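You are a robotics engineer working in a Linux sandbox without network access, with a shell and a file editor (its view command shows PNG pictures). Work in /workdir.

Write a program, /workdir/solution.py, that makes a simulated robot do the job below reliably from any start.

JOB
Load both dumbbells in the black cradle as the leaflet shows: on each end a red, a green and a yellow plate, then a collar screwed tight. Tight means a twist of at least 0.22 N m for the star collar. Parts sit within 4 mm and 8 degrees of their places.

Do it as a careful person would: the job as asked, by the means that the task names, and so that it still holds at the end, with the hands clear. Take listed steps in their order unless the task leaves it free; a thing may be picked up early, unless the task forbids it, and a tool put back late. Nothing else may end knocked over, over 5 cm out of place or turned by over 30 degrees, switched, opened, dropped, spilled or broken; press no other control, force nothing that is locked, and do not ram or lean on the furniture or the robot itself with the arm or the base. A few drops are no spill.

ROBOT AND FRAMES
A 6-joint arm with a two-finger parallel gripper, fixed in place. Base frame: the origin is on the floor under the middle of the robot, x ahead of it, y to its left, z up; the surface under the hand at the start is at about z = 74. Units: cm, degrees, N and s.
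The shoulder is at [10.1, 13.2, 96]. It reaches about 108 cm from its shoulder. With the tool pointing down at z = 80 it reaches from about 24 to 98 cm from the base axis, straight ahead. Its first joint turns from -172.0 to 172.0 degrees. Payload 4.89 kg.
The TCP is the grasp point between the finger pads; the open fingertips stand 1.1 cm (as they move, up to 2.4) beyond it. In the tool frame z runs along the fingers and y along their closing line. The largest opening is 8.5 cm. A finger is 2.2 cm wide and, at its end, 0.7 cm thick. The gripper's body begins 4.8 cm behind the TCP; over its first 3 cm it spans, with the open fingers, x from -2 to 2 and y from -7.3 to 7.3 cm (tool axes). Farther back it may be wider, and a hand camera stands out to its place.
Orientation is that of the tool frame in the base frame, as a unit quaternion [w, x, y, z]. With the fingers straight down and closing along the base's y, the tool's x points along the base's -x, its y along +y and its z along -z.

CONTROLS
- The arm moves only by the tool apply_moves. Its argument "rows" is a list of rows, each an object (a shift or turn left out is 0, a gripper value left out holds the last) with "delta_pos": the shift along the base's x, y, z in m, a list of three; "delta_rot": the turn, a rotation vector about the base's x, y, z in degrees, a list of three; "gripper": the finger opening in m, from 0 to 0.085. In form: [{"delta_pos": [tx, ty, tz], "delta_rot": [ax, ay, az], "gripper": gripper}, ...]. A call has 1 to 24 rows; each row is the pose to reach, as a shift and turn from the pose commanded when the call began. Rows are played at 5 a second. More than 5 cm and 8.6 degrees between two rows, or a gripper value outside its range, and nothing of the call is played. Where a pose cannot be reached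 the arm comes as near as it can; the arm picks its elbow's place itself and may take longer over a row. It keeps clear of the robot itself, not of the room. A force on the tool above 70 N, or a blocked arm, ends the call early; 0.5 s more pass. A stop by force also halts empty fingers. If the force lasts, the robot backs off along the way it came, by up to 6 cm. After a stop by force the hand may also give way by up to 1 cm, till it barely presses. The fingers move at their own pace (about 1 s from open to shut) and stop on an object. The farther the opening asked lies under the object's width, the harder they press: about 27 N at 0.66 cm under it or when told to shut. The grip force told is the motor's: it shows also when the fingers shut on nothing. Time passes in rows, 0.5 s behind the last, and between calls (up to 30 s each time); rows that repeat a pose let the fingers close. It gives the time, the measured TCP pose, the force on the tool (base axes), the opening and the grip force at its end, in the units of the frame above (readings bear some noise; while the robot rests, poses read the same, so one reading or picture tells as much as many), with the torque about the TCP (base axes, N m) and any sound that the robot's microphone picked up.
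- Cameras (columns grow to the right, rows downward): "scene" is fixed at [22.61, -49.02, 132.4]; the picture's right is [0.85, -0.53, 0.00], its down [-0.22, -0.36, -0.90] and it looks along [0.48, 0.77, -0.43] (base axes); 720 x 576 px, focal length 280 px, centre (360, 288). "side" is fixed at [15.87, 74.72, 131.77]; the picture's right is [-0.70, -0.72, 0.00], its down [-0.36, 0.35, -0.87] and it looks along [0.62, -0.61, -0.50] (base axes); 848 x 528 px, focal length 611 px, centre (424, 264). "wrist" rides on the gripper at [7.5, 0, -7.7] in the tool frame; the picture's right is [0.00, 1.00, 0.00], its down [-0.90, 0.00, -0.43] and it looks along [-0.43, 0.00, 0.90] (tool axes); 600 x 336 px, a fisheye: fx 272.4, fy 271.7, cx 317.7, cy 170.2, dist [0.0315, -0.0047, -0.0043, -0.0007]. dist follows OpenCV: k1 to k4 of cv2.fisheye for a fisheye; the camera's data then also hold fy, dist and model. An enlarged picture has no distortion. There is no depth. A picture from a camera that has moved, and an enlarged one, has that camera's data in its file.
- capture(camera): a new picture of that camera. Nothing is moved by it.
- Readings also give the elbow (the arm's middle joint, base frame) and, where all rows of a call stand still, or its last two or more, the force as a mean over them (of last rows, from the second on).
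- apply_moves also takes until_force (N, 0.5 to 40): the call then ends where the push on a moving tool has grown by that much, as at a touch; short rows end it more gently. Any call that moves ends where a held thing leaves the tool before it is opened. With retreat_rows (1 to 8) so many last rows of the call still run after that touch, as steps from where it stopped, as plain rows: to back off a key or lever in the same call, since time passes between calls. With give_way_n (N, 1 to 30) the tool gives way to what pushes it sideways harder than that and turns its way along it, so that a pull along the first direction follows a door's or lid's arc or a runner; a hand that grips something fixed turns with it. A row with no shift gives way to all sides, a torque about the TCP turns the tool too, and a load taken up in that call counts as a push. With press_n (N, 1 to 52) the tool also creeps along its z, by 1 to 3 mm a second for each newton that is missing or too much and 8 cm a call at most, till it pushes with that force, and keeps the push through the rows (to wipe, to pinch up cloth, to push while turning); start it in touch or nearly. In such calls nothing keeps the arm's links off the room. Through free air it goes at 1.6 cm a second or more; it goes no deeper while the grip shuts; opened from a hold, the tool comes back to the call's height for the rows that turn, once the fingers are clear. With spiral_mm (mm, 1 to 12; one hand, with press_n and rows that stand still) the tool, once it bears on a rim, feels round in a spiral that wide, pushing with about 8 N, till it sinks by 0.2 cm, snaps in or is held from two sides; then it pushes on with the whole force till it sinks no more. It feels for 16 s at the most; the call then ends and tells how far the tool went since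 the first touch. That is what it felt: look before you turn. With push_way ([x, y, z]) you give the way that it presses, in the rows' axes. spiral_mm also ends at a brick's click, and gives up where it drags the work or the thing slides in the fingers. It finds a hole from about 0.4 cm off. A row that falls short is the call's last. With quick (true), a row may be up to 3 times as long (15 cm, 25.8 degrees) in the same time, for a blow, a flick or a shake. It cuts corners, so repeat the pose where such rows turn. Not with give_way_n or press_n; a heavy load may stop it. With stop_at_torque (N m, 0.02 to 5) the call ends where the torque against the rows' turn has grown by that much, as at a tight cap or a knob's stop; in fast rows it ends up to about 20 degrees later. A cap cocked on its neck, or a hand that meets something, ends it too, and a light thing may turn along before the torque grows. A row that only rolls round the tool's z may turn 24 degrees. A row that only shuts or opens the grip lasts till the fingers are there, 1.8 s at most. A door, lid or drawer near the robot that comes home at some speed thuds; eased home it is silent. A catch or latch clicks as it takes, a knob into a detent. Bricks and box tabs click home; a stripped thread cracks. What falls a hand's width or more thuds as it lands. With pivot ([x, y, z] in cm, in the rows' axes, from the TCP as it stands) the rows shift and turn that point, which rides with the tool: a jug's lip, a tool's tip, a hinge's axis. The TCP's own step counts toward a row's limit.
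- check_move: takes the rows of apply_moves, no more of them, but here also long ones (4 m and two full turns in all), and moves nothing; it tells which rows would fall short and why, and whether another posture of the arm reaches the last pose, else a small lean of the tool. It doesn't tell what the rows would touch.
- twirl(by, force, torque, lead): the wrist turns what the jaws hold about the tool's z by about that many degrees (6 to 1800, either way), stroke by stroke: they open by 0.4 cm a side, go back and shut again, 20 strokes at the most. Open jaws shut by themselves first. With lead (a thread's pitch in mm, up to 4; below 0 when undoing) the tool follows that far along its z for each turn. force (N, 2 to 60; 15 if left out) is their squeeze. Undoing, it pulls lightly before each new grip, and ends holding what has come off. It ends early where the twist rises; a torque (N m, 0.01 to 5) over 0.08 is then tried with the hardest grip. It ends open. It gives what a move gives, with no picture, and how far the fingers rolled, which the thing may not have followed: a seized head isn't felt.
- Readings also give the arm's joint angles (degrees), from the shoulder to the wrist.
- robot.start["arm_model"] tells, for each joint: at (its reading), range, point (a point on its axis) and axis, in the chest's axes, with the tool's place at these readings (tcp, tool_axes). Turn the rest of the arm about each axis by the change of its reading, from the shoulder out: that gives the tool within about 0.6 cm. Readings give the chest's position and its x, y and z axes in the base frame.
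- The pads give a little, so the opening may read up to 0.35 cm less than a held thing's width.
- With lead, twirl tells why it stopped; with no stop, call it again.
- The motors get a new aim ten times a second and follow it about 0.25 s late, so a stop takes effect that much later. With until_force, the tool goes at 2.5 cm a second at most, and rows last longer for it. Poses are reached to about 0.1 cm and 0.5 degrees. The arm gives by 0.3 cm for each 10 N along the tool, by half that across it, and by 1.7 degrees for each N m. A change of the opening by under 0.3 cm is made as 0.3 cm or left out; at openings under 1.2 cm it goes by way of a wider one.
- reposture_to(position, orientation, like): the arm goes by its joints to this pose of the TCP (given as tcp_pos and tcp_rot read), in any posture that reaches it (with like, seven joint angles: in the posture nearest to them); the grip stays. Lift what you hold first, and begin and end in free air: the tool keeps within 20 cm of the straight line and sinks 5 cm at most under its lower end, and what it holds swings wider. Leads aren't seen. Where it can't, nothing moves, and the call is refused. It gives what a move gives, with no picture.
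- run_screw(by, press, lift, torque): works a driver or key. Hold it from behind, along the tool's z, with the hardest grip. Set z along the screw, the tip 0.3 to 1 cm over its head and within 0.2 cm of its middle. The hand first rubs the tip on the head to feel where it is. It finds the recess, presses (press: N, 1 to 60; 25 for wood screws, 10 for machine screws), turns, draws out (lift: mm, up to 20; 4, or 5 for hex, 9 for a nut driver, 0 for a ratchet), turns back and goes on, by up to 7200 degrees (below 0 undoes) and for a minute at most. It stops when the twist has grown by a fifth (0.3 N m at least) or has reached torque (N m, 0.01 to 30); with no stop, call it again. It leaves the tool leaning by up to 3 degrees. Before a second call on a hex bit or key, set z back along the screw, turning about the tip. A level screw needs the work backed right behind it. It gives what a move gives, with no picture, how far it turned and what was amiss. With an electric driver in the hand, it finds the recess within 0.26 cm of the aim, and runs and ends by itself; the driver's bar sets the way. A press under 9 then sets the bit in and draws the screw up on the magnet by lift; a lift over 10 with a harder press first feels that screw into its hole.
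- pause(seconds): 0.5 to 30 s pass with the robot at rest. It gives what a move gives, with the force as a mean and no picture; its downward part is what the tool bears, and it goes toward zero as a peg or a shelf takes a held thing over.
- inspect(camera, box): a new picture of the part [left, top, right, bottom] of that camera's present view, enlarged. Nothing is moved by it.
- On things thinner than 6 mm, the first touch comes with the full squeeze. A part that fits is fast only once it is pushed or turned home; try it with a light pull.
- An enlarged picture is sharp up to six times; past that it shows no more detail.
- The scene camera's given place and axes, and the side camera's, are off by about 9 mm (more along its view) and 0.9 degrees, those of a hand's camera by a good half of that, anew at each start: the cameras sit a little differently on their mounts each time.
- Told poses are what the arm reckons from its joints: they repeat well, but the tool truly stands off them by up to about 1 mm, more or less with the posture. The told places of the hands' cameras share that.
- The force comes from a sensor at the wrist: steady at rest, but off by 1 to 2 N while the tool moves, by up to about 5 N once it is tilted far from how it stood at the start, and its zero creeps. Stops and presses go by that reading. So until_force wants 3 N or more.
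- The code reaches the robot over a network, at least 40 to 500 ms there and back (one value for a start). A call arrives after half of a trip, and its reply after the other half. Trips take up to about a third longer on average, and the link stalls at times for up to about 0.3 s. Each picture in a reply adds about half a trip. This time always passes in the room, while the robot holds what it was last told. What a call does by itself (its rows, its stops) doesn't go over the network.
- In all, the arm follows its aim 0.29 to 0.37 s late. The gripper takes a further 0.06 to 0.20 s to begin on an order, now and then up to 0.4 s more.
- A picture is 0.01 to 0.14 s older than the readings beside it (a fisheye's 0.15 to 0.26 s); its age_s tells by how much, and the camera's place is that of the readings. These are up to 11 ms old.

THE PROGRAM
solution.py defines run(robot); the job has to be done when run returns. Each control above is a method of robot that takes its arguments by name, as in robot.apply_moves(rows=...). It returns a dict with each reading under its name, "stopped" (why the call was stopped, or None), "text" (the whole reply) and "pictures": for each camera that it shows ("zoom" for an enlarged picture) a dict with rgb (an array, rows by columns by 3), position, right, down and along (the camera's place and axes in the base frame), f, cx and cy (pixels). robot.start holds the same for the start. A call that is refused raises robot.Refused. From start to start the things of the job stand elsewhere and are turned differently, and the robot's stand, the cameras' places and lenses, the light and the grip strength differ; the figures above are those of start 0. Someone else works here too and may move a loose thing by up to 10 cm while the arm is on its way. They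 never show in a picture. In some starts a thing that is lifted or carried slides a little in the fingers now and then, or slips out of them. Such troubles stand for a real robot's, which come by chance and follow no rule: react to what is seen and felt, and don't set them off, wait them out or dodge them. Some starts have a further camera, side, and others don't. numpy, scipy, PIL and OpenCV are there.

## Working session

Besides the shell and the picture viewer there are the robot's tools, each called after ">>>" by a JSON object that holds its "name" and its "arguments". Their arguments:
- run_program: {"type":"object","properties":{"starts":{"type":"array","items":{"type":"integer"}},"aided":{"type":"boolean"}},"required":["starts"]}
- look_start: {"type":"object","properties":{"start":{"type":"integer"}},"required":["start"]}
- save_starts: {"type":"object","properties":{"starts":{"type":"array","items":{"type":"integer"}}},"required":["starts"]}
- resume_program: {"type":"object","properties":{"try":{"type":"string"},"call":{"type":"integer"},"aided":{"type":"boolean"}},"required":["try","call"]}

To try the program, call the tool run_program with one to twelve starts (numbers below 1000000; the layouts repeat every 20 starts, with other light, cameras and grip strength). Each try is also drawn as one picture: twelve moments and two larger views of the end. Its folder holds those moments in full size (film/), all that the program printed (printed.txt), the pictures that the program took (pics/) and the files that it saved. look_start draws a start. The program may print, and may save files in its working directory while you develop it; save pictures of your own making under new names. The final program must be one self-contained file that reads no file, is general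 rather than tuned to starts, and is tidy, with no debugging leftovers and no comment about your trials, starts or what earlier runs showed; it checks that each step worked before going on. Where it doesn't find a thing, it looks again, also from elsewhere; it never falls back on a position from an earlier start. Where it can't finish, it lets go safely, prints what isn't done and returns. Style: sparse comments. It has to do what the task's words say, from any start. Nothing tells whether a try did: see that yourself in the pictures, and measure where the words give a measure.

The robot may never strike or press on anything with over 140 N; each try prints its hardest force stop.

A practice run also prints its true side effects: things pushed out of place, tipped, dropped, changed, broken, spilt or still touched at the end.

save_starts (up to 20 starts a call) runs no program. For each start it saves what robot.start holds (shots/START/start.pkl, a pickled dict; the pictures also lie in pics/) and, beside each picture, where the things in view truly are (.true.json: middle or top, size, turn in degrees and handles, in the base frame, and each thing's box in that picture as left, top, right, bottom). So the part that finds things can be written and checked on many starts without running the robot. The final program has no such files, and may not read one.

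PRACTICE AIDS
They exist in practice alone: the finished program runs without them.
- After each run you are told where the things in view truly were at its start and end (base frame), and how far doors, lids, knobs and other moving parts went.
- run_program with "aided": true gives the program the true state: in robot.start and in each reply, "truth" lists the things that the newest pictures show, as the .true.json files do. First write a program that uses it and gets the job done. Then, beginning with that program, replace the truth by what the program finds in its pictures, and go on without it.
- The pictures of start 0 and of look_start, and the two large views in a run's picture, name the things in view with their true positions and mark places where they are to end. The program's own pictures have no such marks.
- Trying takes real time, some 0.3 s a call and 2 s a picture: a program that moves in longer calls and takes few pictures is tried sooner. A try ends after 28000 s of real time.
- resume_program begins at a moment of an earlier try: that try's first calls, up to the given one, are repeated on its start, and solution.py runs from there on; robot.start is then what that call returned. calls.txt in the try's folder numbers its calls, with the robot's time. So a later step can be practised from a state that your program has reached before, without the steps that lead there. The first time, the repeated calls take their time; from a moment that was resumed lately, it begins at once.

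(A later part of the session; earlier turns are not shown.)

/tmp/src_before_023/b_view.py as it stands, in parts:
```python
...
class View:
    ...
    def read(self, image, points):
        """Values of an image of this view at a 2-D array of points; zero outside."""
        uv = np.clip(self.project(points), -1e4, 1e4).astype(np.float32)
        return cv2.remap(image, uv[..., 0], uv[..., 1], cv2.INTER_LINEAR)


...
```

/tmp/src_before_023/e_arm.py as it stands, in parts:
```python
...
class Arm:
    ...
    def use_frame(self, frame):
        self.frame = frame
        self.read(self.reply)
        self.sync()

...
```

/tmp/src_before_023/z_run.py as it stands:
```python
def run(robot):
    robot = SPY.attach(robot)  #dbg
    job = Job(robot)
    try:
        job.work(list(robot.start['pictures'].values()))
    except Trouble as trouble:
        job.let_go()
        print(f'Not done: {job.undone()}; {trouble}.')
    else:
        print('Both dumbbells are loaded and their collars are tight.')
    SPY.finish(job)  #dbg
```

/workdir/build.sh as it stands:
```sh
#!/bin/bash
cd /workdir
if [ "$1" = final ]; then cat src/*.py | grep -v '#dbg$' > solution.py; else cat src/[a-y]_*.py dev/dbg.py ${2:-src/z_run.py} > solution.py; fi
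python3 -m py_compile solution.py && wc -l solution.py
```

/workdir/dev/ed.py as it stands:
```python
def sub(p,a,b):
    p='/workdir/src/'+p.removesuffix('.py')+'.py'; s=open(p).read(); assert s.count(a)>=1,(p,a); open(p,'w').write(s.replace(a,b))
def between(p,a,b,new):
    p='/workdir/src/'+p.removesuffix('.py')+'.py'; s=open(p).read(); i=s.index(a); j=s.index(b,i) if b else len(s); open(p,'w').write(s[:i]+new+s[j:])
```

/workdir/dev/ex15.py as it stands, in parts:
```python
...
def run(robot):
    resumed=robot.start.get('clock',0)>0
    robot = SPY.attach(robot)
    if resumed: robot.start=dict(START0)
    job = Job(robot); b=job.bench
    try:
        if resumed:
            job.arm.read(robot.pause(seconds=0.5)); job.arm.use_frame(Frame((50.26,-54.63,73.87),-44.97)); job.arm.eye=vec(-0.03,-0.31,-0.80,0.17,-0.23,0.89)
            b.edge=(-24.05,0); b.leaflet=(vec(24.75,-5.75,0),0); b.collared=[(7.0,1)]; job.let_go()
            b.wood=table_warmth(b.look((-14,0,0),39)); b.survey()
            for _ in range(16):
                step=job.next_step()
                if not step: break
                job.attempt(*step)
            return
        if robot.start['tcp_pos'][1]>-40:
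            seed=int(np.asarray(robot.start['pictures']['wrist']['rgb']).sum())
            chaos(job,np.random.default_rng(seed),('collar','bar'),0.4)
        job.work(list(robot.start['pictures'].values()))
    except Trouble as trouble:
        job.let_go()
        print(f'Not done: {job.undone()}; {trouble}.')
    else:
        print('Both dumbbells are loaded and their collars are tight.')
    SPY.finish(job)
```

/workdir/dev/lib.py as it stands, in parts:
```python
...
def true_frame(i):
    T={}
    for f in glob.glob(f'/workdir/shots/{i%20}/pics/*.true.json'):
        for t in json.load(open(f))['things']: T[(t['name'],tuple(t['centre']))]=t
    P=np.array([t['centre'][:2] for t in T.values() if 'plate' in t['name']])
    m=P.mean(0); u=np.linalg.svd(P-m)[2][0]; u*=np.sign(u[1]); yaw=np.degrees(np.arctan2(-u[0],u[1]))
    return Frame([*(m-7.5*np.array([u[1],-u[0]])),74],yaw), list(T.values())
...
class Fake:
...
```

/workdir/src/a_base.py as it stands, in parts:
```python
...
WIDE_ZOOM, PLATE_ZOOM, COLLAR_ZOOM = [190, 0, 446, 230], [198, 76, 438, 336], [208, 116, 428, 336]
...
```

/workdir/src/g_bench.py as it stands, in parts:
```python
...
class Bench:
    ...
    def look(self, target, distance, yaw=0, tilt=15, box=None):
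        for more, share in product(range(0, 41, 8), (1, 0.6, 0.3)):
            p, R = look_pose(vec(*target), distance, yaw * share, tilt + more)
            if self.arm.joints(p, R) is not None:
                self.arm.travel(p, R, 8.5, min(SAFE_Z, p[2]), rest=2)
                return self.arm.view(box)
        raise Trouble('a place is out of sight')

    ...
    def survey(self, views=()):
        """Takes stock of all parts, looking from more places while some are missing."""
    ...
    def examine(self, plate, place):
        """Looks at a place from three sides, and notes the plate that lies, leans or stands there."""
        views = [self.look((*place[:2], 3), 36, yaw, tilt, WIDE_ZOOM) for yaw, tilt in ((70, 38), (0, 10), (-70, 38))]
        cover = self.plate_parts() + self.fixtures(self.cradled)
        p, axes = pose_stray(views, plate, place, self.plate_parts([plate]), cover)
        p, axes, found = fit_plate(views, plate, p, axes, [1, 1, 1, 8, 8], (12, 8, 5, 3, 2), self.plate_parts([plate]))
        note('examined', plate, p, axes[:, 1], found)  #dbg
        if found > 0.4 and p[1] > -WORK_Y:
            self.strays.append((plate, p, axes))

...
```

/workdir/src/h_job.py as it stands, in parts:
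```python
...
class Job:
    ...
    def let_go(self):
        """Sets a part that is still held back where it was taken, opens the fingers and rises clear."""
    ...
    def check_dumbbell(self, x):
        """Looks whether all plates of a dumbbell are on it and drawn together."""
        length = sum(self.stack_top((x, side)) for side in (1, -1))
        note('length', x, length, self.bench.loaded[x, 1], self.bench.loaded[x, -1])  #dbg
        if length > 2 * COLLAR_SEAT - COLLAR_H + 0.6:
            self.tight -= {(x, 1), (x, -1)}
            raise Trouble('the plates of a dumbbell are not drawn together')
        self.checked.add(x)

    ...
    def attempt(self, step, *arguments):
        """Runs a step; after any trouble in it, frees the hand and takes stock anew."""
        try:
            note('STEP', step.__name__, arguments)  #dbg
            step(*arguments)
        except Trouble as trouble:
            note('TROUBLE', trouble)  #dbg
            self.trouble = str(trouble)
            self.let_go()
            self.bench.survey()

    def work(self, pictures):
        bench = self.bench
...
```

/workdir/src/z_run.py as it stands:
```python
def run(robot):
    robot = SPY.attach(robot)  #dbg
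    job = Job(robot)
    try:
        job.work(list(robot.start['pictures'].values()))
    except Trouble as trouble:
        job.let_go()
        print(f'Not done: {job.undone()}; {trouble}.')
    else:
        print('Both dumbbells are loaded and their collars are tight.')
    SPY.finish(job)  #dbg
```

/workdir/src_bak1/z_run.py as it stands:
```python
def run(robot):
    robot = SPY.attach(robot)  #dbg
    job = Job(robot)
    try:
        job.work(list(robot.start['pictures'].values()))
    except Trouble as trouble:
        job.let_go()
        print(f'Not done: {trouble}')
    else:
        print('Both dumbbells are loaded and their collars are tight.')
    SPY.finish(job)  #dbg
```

```bash
cd /workdir; cut -c1-200 runs/023_start10/log.txt | head -40; head -12 runs/023_start10/replies.txt | cut -c1-200
```

```text
   6 2160.3    shot 0 run/<module>
   8 2163.9    shot 1 check_bar/survey
   8 2163.9 cradled 7.00 [6.86 0.06 10.50] -0.87 0.12
   8 2163.9 cradled 7.00 [7.08 0.50 10.50] -3.11 0.16
   8 2163.9 cradled 7.00 [6.78 -0.98 10.50] 0.27 0.18
   8 2163.9 cradled 7.00 [7.09 1.36 10.50] -3.46 0.20
   8 2163.9 cradled 7.00 [6.83 -1.80 10.50] 0.56 0.15
   8 2163.9 cradled 7.00 [7.06 2.40 10.50] -3.77 0.15
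   8 2163.9 cradled 7.00 [6.82 -2.01 10.50] 0.58 0.14
  10 2166.7    shot 2 check_bar/survey
  10 2166.7 cradled -7.00 [-7.20 -0.15 10.50] -0.65 0.22
  10 2166.7 cradled -7.00 [-7.18 0.42 10.50] -0.99 0.21
  10 2166.7 cradled -7.00 [-7.07 -0.41 10.50] 0.13 0.18
  10 2166.7 cradled -7.00 [-7.28 1.40 10.50] -1.56 0.17
  10 2166.7 cradled -7.00 [-7.25 -1.89 10.50] 1.31 0.17
  10 2166.7 cradled -7.00 [-7.29 2.41 10.50] -1.63 0.10
  10 2166.7 cradled -7.00 [-7.29 -2.03 10.50] 1.35 0.15
  12 2170.4    shot 3 survey/run
  14 2174.1    shot 4 survey/run
  16 2177.3    shot 5 survey/run
  18 2181.0    shot 6 survey/run
  18 2181.0 stray? red 0.89 [5.00 -9.50 6.00]
  20 2193.4    shot 7 examine/find_strays
  22 2197.5    shot 8 examine/find_strays
  24 2201.6    shot 9 examine/find_strays
  24 2201.6 examined red [6.91 -7.37 10.59] [-0.01 1.00 0.10] 0.49
  24 2201.6 stray? red 0.87 [4.50 9.00 6.00]
  26 2207.8    shot 10 examine/find_strays
  28 2211.9    shot 11 examine/find_strays
  30 2216.0    shot 12 examine/find_strays
  30 2216.0 examined red [6.97 7.12 10.53] [0.01 1.00 -0.03] 0.66
  30 2216.0 stray? red 0.75 [-5.00 9.00 1.00]
  32 2222.1    shot 13 examine/find_strays
  34 2226.2    shot 14 examine/find_strays
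  36 2230.2    shot 15 examine/find_strays
  36 2230.2 examined red [-7.06 7.18 10.51] [0.00 -1.00 0.01] 0.67
  36 2230.2 stray? green 0.55 [-1.00 -0.50 3.50]
  38 2236.4    shot 16 examine/find_strays
  40 2240.5    shot 17 examine/find_strays
  42 2244.6    shot 18 examine/find_strays
1 pause {'seconds': 0.5} t 2150.0 p [63.77, -50.18, 85.03] F [1.7, 1.6, 1.3] [1.73, 1.71, 1.09] T [0.06, 0.18, -0.25] w 6.99 | None | None
      near star collar [63.1, -51.4, 84.4] -46.0 90
2 apply_moves {'rows': 4} t 2151.9 p [63.76, -50.15, 85.02] F [2.1, 1.5, 1.2] [1.71, 1.72, 1.14] T [0.05, 0.21, -0.29] w 7.8 | None | None
      near star collar [63.1, -51.4, 84.4] -46.0 90
3 apply_moves {'rows': 3} t 2153.4 p [63.59, -47.76, 86.18] F [1.3, 2.2, 0.4] None T [-0.1, 0.14, -0.21] w 7.8 | None | None
      near star collar [63.1, -51.4, 84.4] -46.0 90
4 apply_moves {'rows': 5} t 2155.4 p [63.62, -47.77, 96.29] F [1.1, 2.7, 0.5] None T [-0.13, 0.14, -0.2] w 7.8 | None | None
      near star collar [63.1, -51.4, 84.4] -46.0 90
5 apply_moves {'rows': 20} t 2160.3 p [38.57, -42.95, 103.92] F [0.1, 1.0, -0.4] [-0.1, 0.98, -0.15] T [-0.1, 0.06, 0.02] w 8.53 | None | None
      near dumbbell bar [45.1, -49.7, 84.5] -45.0 90
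6 capture {'camera': 'wrist'} t None p None F None None T None w None | None | None
7 apply_moves {'rows': 11} t 2163.9 p [57.68, -62.07, 97.62] F [-0.8, 0.8, -0.3] [-0.17, 0.82, 0.25] T [-0.07, -0.07, 0.03] w 8.53 | None | None
```

```bash
cd /workdir && grep -v "shot\|cradled" runs/023_start10/log.txt | cut -c1-160 | tail -12; sed -i 's/b.collared=\[(7.0,1)\]; job.let_go()/b.collared=[(7.0,1)]; b.cradled={7.0:0,-7.0:0}; job.let_go()/' dev/ex15.py; ./build.sh dbg dev/ex15.py
```

```text
  96 2371.7 stray? green 0.76 [13.50 0.00 3.50]
 102 2385.3 examined green [8.04 0.37 1.25] [0.07 -0.25 0.97] 0.06
 102 2385.3 stray? green 0.35 [6.00 10.00 6.00]
 102 2385.3 stray? yellow 0.71 [-2.50 -3.50 3.50]
 108 2399.6 examined yellow [-6.69 -7.40 6.91] [-0.28 -0.82 0.50] 0.08
 110 2403.8 stray? green 0.80 [-1.00 -0.50 3.50]
 110 2403.8 stray? green 0.76 [13.50 0.00 3.50]
 110 2403.8 stray? green 0.35 [6.00 10.00 6.00]
 110 2403.8 stray? yellow 0.75 [-8.00 -8.00 6.00]
 110 2403.8 stray? yellow 0.71 [-2.50 -3.50 3.50]
 112 2408.8 stray? green 0.89 [-3.00 -42.50 3.50]
 114 2414.1 END
1987 solution.py
```

```bash
cd /workdir && cat > /tmp/e.py <<'E'
exec(open('/workdir/dev/ed.py').read())
sub('g_bench',"""        views = [self.look((*place[:2], 3), 36, yaw, tilt, WIDE_ZOOM) for yaw, tilt in ((70, 38), (0, 10), (-70, 38))]
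""","""        views = []
        for yaw, tilt in ((70, 38), (0, 10), (-70, 38)):
            with suppress(Trouble):
                views.append(self.look((*place[:2], 3), 36, yaw, tilt, WIDE_ZOOM))
        if len(views) < 2:
            return
""")
sub('h_job',"""            self.let_go()
            self.bench.survey()
""","""            self.let_go()
            with suppress(Trouble):
                self.bench.survey()
""")
E
python3 /tmp/e.py; cat > dev/t44.py <<'E'
exec(open('/workdir/dev/lib.py').read())
for i in range(20):
    job=Job(Fake(i)); F,T=true_frame(i); job.arm.use_frame(F); b=job.bench; arm=job.arm
    arm.travel=lambda *a,**k:None; arm.view=lambda *a:None
    bad=[]
    for x,y in b.PLACES:
        try: b.look((x,y,0),39)
        except Trouble: bad.append((x,y))
    n=0
    for x in range(-22,25,4):
        for y in range(-42,43,6):
            try: b.look((x,y,0.9),30,0,8)
            except Trouble: n+=1; bad.append(('c',x,y))
    print(i,bad)
E
python3 dev/t44.py; ./build.sh dbg dev/ex15.py
```

```text
0 []
1 []
2 []
3 []
4 []
5 []
6 []
7 []
8 []
9 []
10 []
11 []
12 []
13 []
14 []
15 []
16 []
17 []
18 []
19 []
1993 solution.py
```

>>> {"name": "resume_program", "arguments": {"try": "022_start10", "call": 1105, "aided": true}}

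```text
start 10: the program ran to its end; ended at 3709 s after 652 calls; force stops 0; side effects: none; picture: runs/024_start10/film.png
truly, at the start (base frame, cm): dumbbell bar middle [63.7, -29.7, 76.1], turned 131.0 degrees; large red plate middle [81.8, -33.5, 80.3], turned 0.0 degrees; medium green plate middle [84.9, -30.4, 79.6], turned 0.0 degrees; small yellow plate middle [78.6, -36.6, 78.6], turned 0.0 degrees; large red plate middle [69.3, -45.9, 80.3], turned 0.0 degrees; medium green plate middle [75.5, -39.7, 79.6], turned 0.0 degrees; small yellow plate middle [72.4, -42.8, 78.6], turned 0.0 degrees; dumbbell bar middle [24.4, -69.7, 76.1], turned 65.0 degrees; large red plate middle [35.5, -79.7, 80.3], turned 0.0 degrees; medium green plate middle [38.6, -76.6, 79.6], turned 0.0 degrees; small yellow plate middle [41.7, -73.5, 78.6], turned 0.0 degrees; large red plate middle [32.4, -82.9, 80.3], turned 0.0 degrees; medium green plate middle [29.3, -86.0, 79.6], turned 0.0 degrees; small yellow plate middle [26.2, -89.1, 78.6], turned 0.0 degrees; star collar middle [34.5, -52.9, 74.9], turned -91.0 degrees; star collar middle [69.7, -58.4, 74.9], turned -107.0 degrees
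truly, at the end (base frame, cm): dumbbell bar middle [45.1, -49.7, 84.5], turned 135.0 degrees; large red plate middle [50.4, -44.3, 84.4], turned 135.0 degrees; medium green plate middle [51.3, -43.4, 84.4], turned 135.0 degrees; small yellow plate middle [52.2, -42.5, 84.4], turned 135.0 degrees; large red plate middle [60.3, -54.1, 84.5], turned 135.0 degrees; medium green plate middle [61.3, -53.1, 84.5], turned 135.0 degrees; small yellow plate middle [62.1, -52.3, 84.5], turned 135.0 degrees; dumbbell bar middle [55.1, -59.5, 84.5], turned 135.0 degrees; large red plate middle [49.7, -64.7, 84.5], turned 135.0 degrees; medium green plate middle [48.8, -65.7, 84.5], turned 135.0 degrees; small yellow plate middle [47.9, -66.5, 84.5], turned 135.0 degrees; large red plate middle [39.8, -54.9, 84.4], turned 135.0 degrees; medium green plate middle [38.8, -55.9, 84.4], turned 135.0 degrees; small yellow plate middle [38.0, -56.7, 84.4], turned 135.0 degrees; star collar middle [47.0, -67.6, 84.5], turned 135.0 degrees; star collar middle [37.0, -57.8, 84.5], turned -45.0 degrees
```

```bash
cd /workdir; grep -v "shot\|cradled\|racks\| stack\|stroke" runs/024_start10/log.txt | cut -c1-190
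```

```text
  18 2180.6 stock () ((0.62 [-16.11 -31.02 0.90] 30.73) (0.49 [22.12 8.50 0.90] 24.03) (0.48 [21.89 14.76 0.90] -27.01))
  18 2180.6 STEP resume_collar ((7.00 1))
  26 2202.4 touched (7.00 1) 10.96 12.24 [-0.24 5.95 -1.03]
  27 2204.3 collar gap 0.08
  34 2218.8 pull 0.30 1.17
  35 2220.3 pull 0.45 1.04
  36 2221.8 pull 0.60 1.43
  37 2223.4 pull 0.75 1.38
  38 2224.9 pull 0.90 1.35
  52 2247.6 set down [-16.35 -12.61 2.31] [-0.03 -0.08 -0.04]
  54 2252.4 STEP mount_collar ((7.00 1))
  59 2262.9 collar ((0.56 [22.19 8.55 0.90] 142.87) (0.54 [21.94 14.82 0.90] -25.08))
  61 2265.7 collar ((0.53 [22.20 8.58 0.90] 23.39) (0.54 [21.96 14.81 0.90] -24.52))
  63 2265.7 drag [21.96 14.81 0.90] [0.00 10.00 0.00] (-120.00 [0.00 0.44 -0.00])
  88 2320.6 stock () ((0.79 [-16.01 -12.59 0.90] -0.33) (0.59 [-16.12 -31.07 0.90] 30.00) (0.48 [21.96 24.55 0.90] -22.99) (0.46 [22.10 8.48 0.90] 22.77))
  88 2320.6 STEP mount_collar ((7.00 1))
  92 2331.1 collar ((0.52 [22.21 8.76 0.90] 23.47) (0.56 [22.00 24.51 0.90] -24.65))
  93 2331.1 grasp [21.59 25.08 2.31] (125.35 [-0.00 0.96 0.00]) [0.00 0.00 9.00] 7.00
 100 2347.7 collar again [22.00 24.51 0.90] [22.01 24.53 0.90] -0.44 0.86
 103 2354.8 take 5.75 [-1.34 2.23 0.37]
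 113 2379.9 collar in hand -0.11 0.62 6 0.62
 121 2396.8 feel_in [0.00 0.00 0.00] 1.29 0.80 [-8.36 5.74 0.96]
 122 2400.1 started 12.73 [7.02 0.00 10.48] -30.00 40.00 [-0.38 2.19 -0.29]
 123 2401.6 pull 0.30 1.07
 124 2403.2 pull 0.45 5.34
 177 2581.7 wrench 11.26 [-0.01 0.14 -0.02 0.45 0.42 0.39 0.44 0.28] 5.13
 187 2606.2 touched (7.00 1) 10.94 12.24 [-0.25 4.19 -0.38]
 188 2608.2 collar gap 0.10
 188 2608.2 STEP mount_collar ((-7.00 1))
 193 2617.8 collar ((0.51 [22.17 8.56 0.90] 22.91))
 195 2620.7 collar ((0.54 [22.22 8.51 0.90] 22.89))
 200 2620.7 grasp [22.06 8.58 2.45] (157.89 [-0.00 0.26 0.00]) [0.00 0.00 9.00] 7.00
 207 2637.9 collar again [22.22 8.51 0.90] [22.23 8.74 0.90] 0.37 0.65
 210 2645.2 take 5.59 [-0.37 0.37 0.50]
 218 2663.9 set down [-16.00 12.17 2.45] [0.09 -0.01 -0.01]
 220 2667.9 STEP mount_collar ((-7.00 1))
 225 2677.2 collar ((0.79 [-15.71 11.95 0.90] 17.68) (0.68 [-16.16 -12.43 0.90] -0.82) (0.57 [-16.02 -30.95 0.90] 30.30))
 226 2677.2 grasp [-16.19 11.42 2.31] (-132.32 [0.00 0.96 -0.00]) [-4.96 -5.45 5.16] 7.00
 230 2688.4 collar again [-15.71 11.95 0.90] [-15.90 12.13 0.90] 0.23 0.69
 233 2695.6 take 5.81 [0.79 1.77 4.94]
 240 2712.7 collar in hand 0.01 0.59 6 0.61
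 246 2726.8 feel_in [0.00 0.00 0.00] 1.05 0.80 [-0.92 5.75 2.87]
 247 2730.1 started 12.96 [-6.98 0.00 10.44] -10 65 [-0.81 3.76 0.81]
 248 2731.6 pull 0.30 -0.28
 249 2733.1 pull 0.45 0.67
 250 2734.6 pull 0.60 0.71
 251 2736.1 pull 0.75 0.52
 252 2737.6 pull 0.90 0.52
 257 2749.0 feel_in [-0.03 0.00 0.10] 1.10 0.80 [-2.50 4.37 0.22]
 258 2752.3 started 13.03 [-7.02 0.00 10.54] -10 65 [-0.81 3.76 0.81]
 259 2753.8 pull 0.30 0.08
 260 2755.3 pull 0.45 0.50
 261 2756.8 pull 0.60 0.59
 262 2758.3 pull 0.75 0.18
 263 2759.8 pull 0.90 0.47
 271 2776.4 feel_in [-0.13 0.00 0.10] 1.46 0.80 [0.32 5.56 0.98]
 272 2779.7 started 12.62 [-7.12 0.00 10.54] -10 65 [-0.81 3.76 0.81]
 273 2781.2 pull 0.30 2.46
 274 2782.7 pull 0.45 7.38
 325 2946.8 wrench 11.27 [0.07 0.03 0.05 -0.00 0.09 0.10 -0.05 0.03] 5.13
 343 2976.6 wrench 11.27 [0.05 -0.03 0.07 0.41 0.40 0.45 0.34 0.38] 5.21
 353 3001.2 touched (-7.00 1) 10.97 12.26 [-0.17 4.26 -1.17]
 354 3003.1 collar gap 0.09
 354 3003.1 STEP mount_collar ((7.00 -1))
 359 3013.1 collar ((0.81 [-15.96 -31.21 0.90] 29.82) (0.47 [-16.24 -12.65 0.90] 0.29))
 360 3013.1 grasp [-16.31 -30.60 2.31] (119.82 [-0.00 0.96 0.00]) [0.00 0.00 9.00] 7.00
 364 3023.7 collar again [-15.96 -31.21 0.90] [-16.08 -31.11 0.90] -0.67 0.84 T bench [-16.13 -31.05 1.03] tool [-3.66 0.09 3.14] yaw -135.0 tilt 0
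 367 3030.7 take 5.75 [-0.75 2.77 0.32]
 374 3047.4 collar in hand -0.11 0.52 6 0.54 T bench [6.86 -15.16 10.63] tool [-0.58 -0.05 1.13] yaw -45.0 tilt 90
 379 3060.7 feel_in [0.00 0.00 0.00] 1.68 0.80 [0.29 -5.38 1.00]
 380 3064.0 started 12.91 [6.96 -0.00 10.53] 65 -10 [-0.61 1.10 1.69] T bench [6.86 -13.32 10.63] tool [-0.77 0.08 1.09] yaw 135.0 tilt 90
 381 3065.6 pull 0.30 0.81
 382 3067.1 pull 0.45 3.88
 383 3068.6 pull 0.60 8.33
 428 3212.7 wrench 11.81 [0.07 0.05 0.03 0.02 0.03 0.07 0.11 0.09] 5.21 T bench [6.79 -11.97 10.63] tool [-0.77 0.16 1.12] yaw 135.0 tilt 90
 446 3242.7 wrench 11.81 [-0.06 0.05 -0.03 -0.01 0.07 0.07 0.11 0.06] 5.13 T bench [6.86 -11.90 10.63] tool [-0.81 0.06 1.17] yaw -45.0 tilt 90
 464 3272.4 wrench 11.81 [0.09 0.08 0.02 0.03 0.08 0.07 0.07 0.07] 5.21 T bench [6.86 -11.76 10.63] tool [-0.91 0.08 1.24] yaw -45.0 tilt 90
 482 3302.1 wrench 11.81 [0.08 0.01 0.04 0.09 0.12 0.02 0.09 0.07] 5.16 T bench [6.79 -11.69 10.63] tool [-0.94 0.14 1.33] yaw -45.0 tilt 90
 500 3332.1 wrench 11.81 [0.06 -0.02 0.26 0.39 0.29 0.29 0.27 0.32] 5.13 T bench [6.86 -11.62 10.63] tool [-1.05 0.09 1.35] yaw 135.0 tilt 90
 518 3362.1 wrench 11.81 [0.24 0.44 0.27 0.36 0.30 0.32 0.34 0.41] 5.05 T bench [6.86 -11.48 10.63] tool [-1.15 0.07 1.53] yaw 135.0 tilt 90
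 529 3388.7 touched (7.00 -1) 11.33 12.43 [0.39 -2.02 1.48]
 530 3390.2 collar gap -0.10
 530 3390.2 STEP mount_collar ((-7.00 -1))
 535 3399.5 collar ((0.82 [-15.99 -12.53 0.90] 0.18))
 537 3399.5 grasp [-15.99 -13.24 2.31] (-89.82 [0.00 0.96 -0.00]) [0.02 -7.37 5.16] 7.00
 541 3409.9 collar again [-15.99 -12.53 0.90] [-16.28 -12.33 0.90] 0.52 0.63 T bench [-16.19 -12.32 1.03] tool [-0.55 -0.22 4.96] yaw -105.0 tilt 0
 544 3416.9 take 5.75 [-0.08 1.79 4.50]
 552 3438.2 collar in hand 0.08 0.62 6 0.62 T bench [-6.86 -15.01 10.43] tool [-0.62 0.05 1.43] yaw 135.0 tilt 90
 557 3450.6 feel_in [0.00 0.00 0.00] 1.27 0.80 [-0.20 -4.84 0.99]
 558 3453.9 started 13.34 [-6.99 -0.00 10.47] 65 -10 [-0.41 0.89 0.97] T bench [-7.14 -13.45 10.63] tool [-0.81 0.01 1.24] yaw 135.0 tilt 90
 559 3455.4 pull 0.30 3.88
 560 3457.0 pull 0.45 9.23
 613 3635.3 wrench 11.81 [0.06 0.11 0.09 -0.01 0.05 0.12 0.18 0.06] 5.16 T bench [-7.14 -11.61 10.63] tool [-1.07 0.02 1.26] yaw 135.0 tilt 90
 631 3665.1 wrench 11.81 [0.01 0.43 0.24 0.51 0.26 0.39 0.30 0.46] 5.13 T bench [-7.14 -11.61 10.73] tool [-1.12 0.10 1.28] yaw -43.0 tilt 90
 642 3691.0 touched (-7.00 -1) 11.49 12.55 [0.34 -1.81 1.69]
 643 3692.6 collar gap -0.13
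 643 3692.6 STEP check_dumbbell (7.00)
 648 3701.9 length 7.00 21.26 {Plate(colour='red', radius=5.75, thick=1.4, seat=7.5, release=7.5, tips=2.8): np.float64(7.238783446405307), Plate(colour='green', radius=4.95, thick=1.3, seat
 648 3701.9 STEP check_dumbbell (-7.00)
 652 3708.1 length -7.00 21.24 {Plate(colour='red', radius=5.75, thick=1.4, seat=7.5, release=7.5, tips=2.8): np.float64(7.073683232652168), Plate(colour='green', radius=4.95, thick=1.3, sea
```

```bash
cd /workdir && sed -i "s/note('length', x, length, self.bench.loaded\[x, 1\], self.bench.loaded\[x, -1\])/note('length', x, length)/" src/h_job.py && ./build.sh
```

```text
1955 solution.py
```

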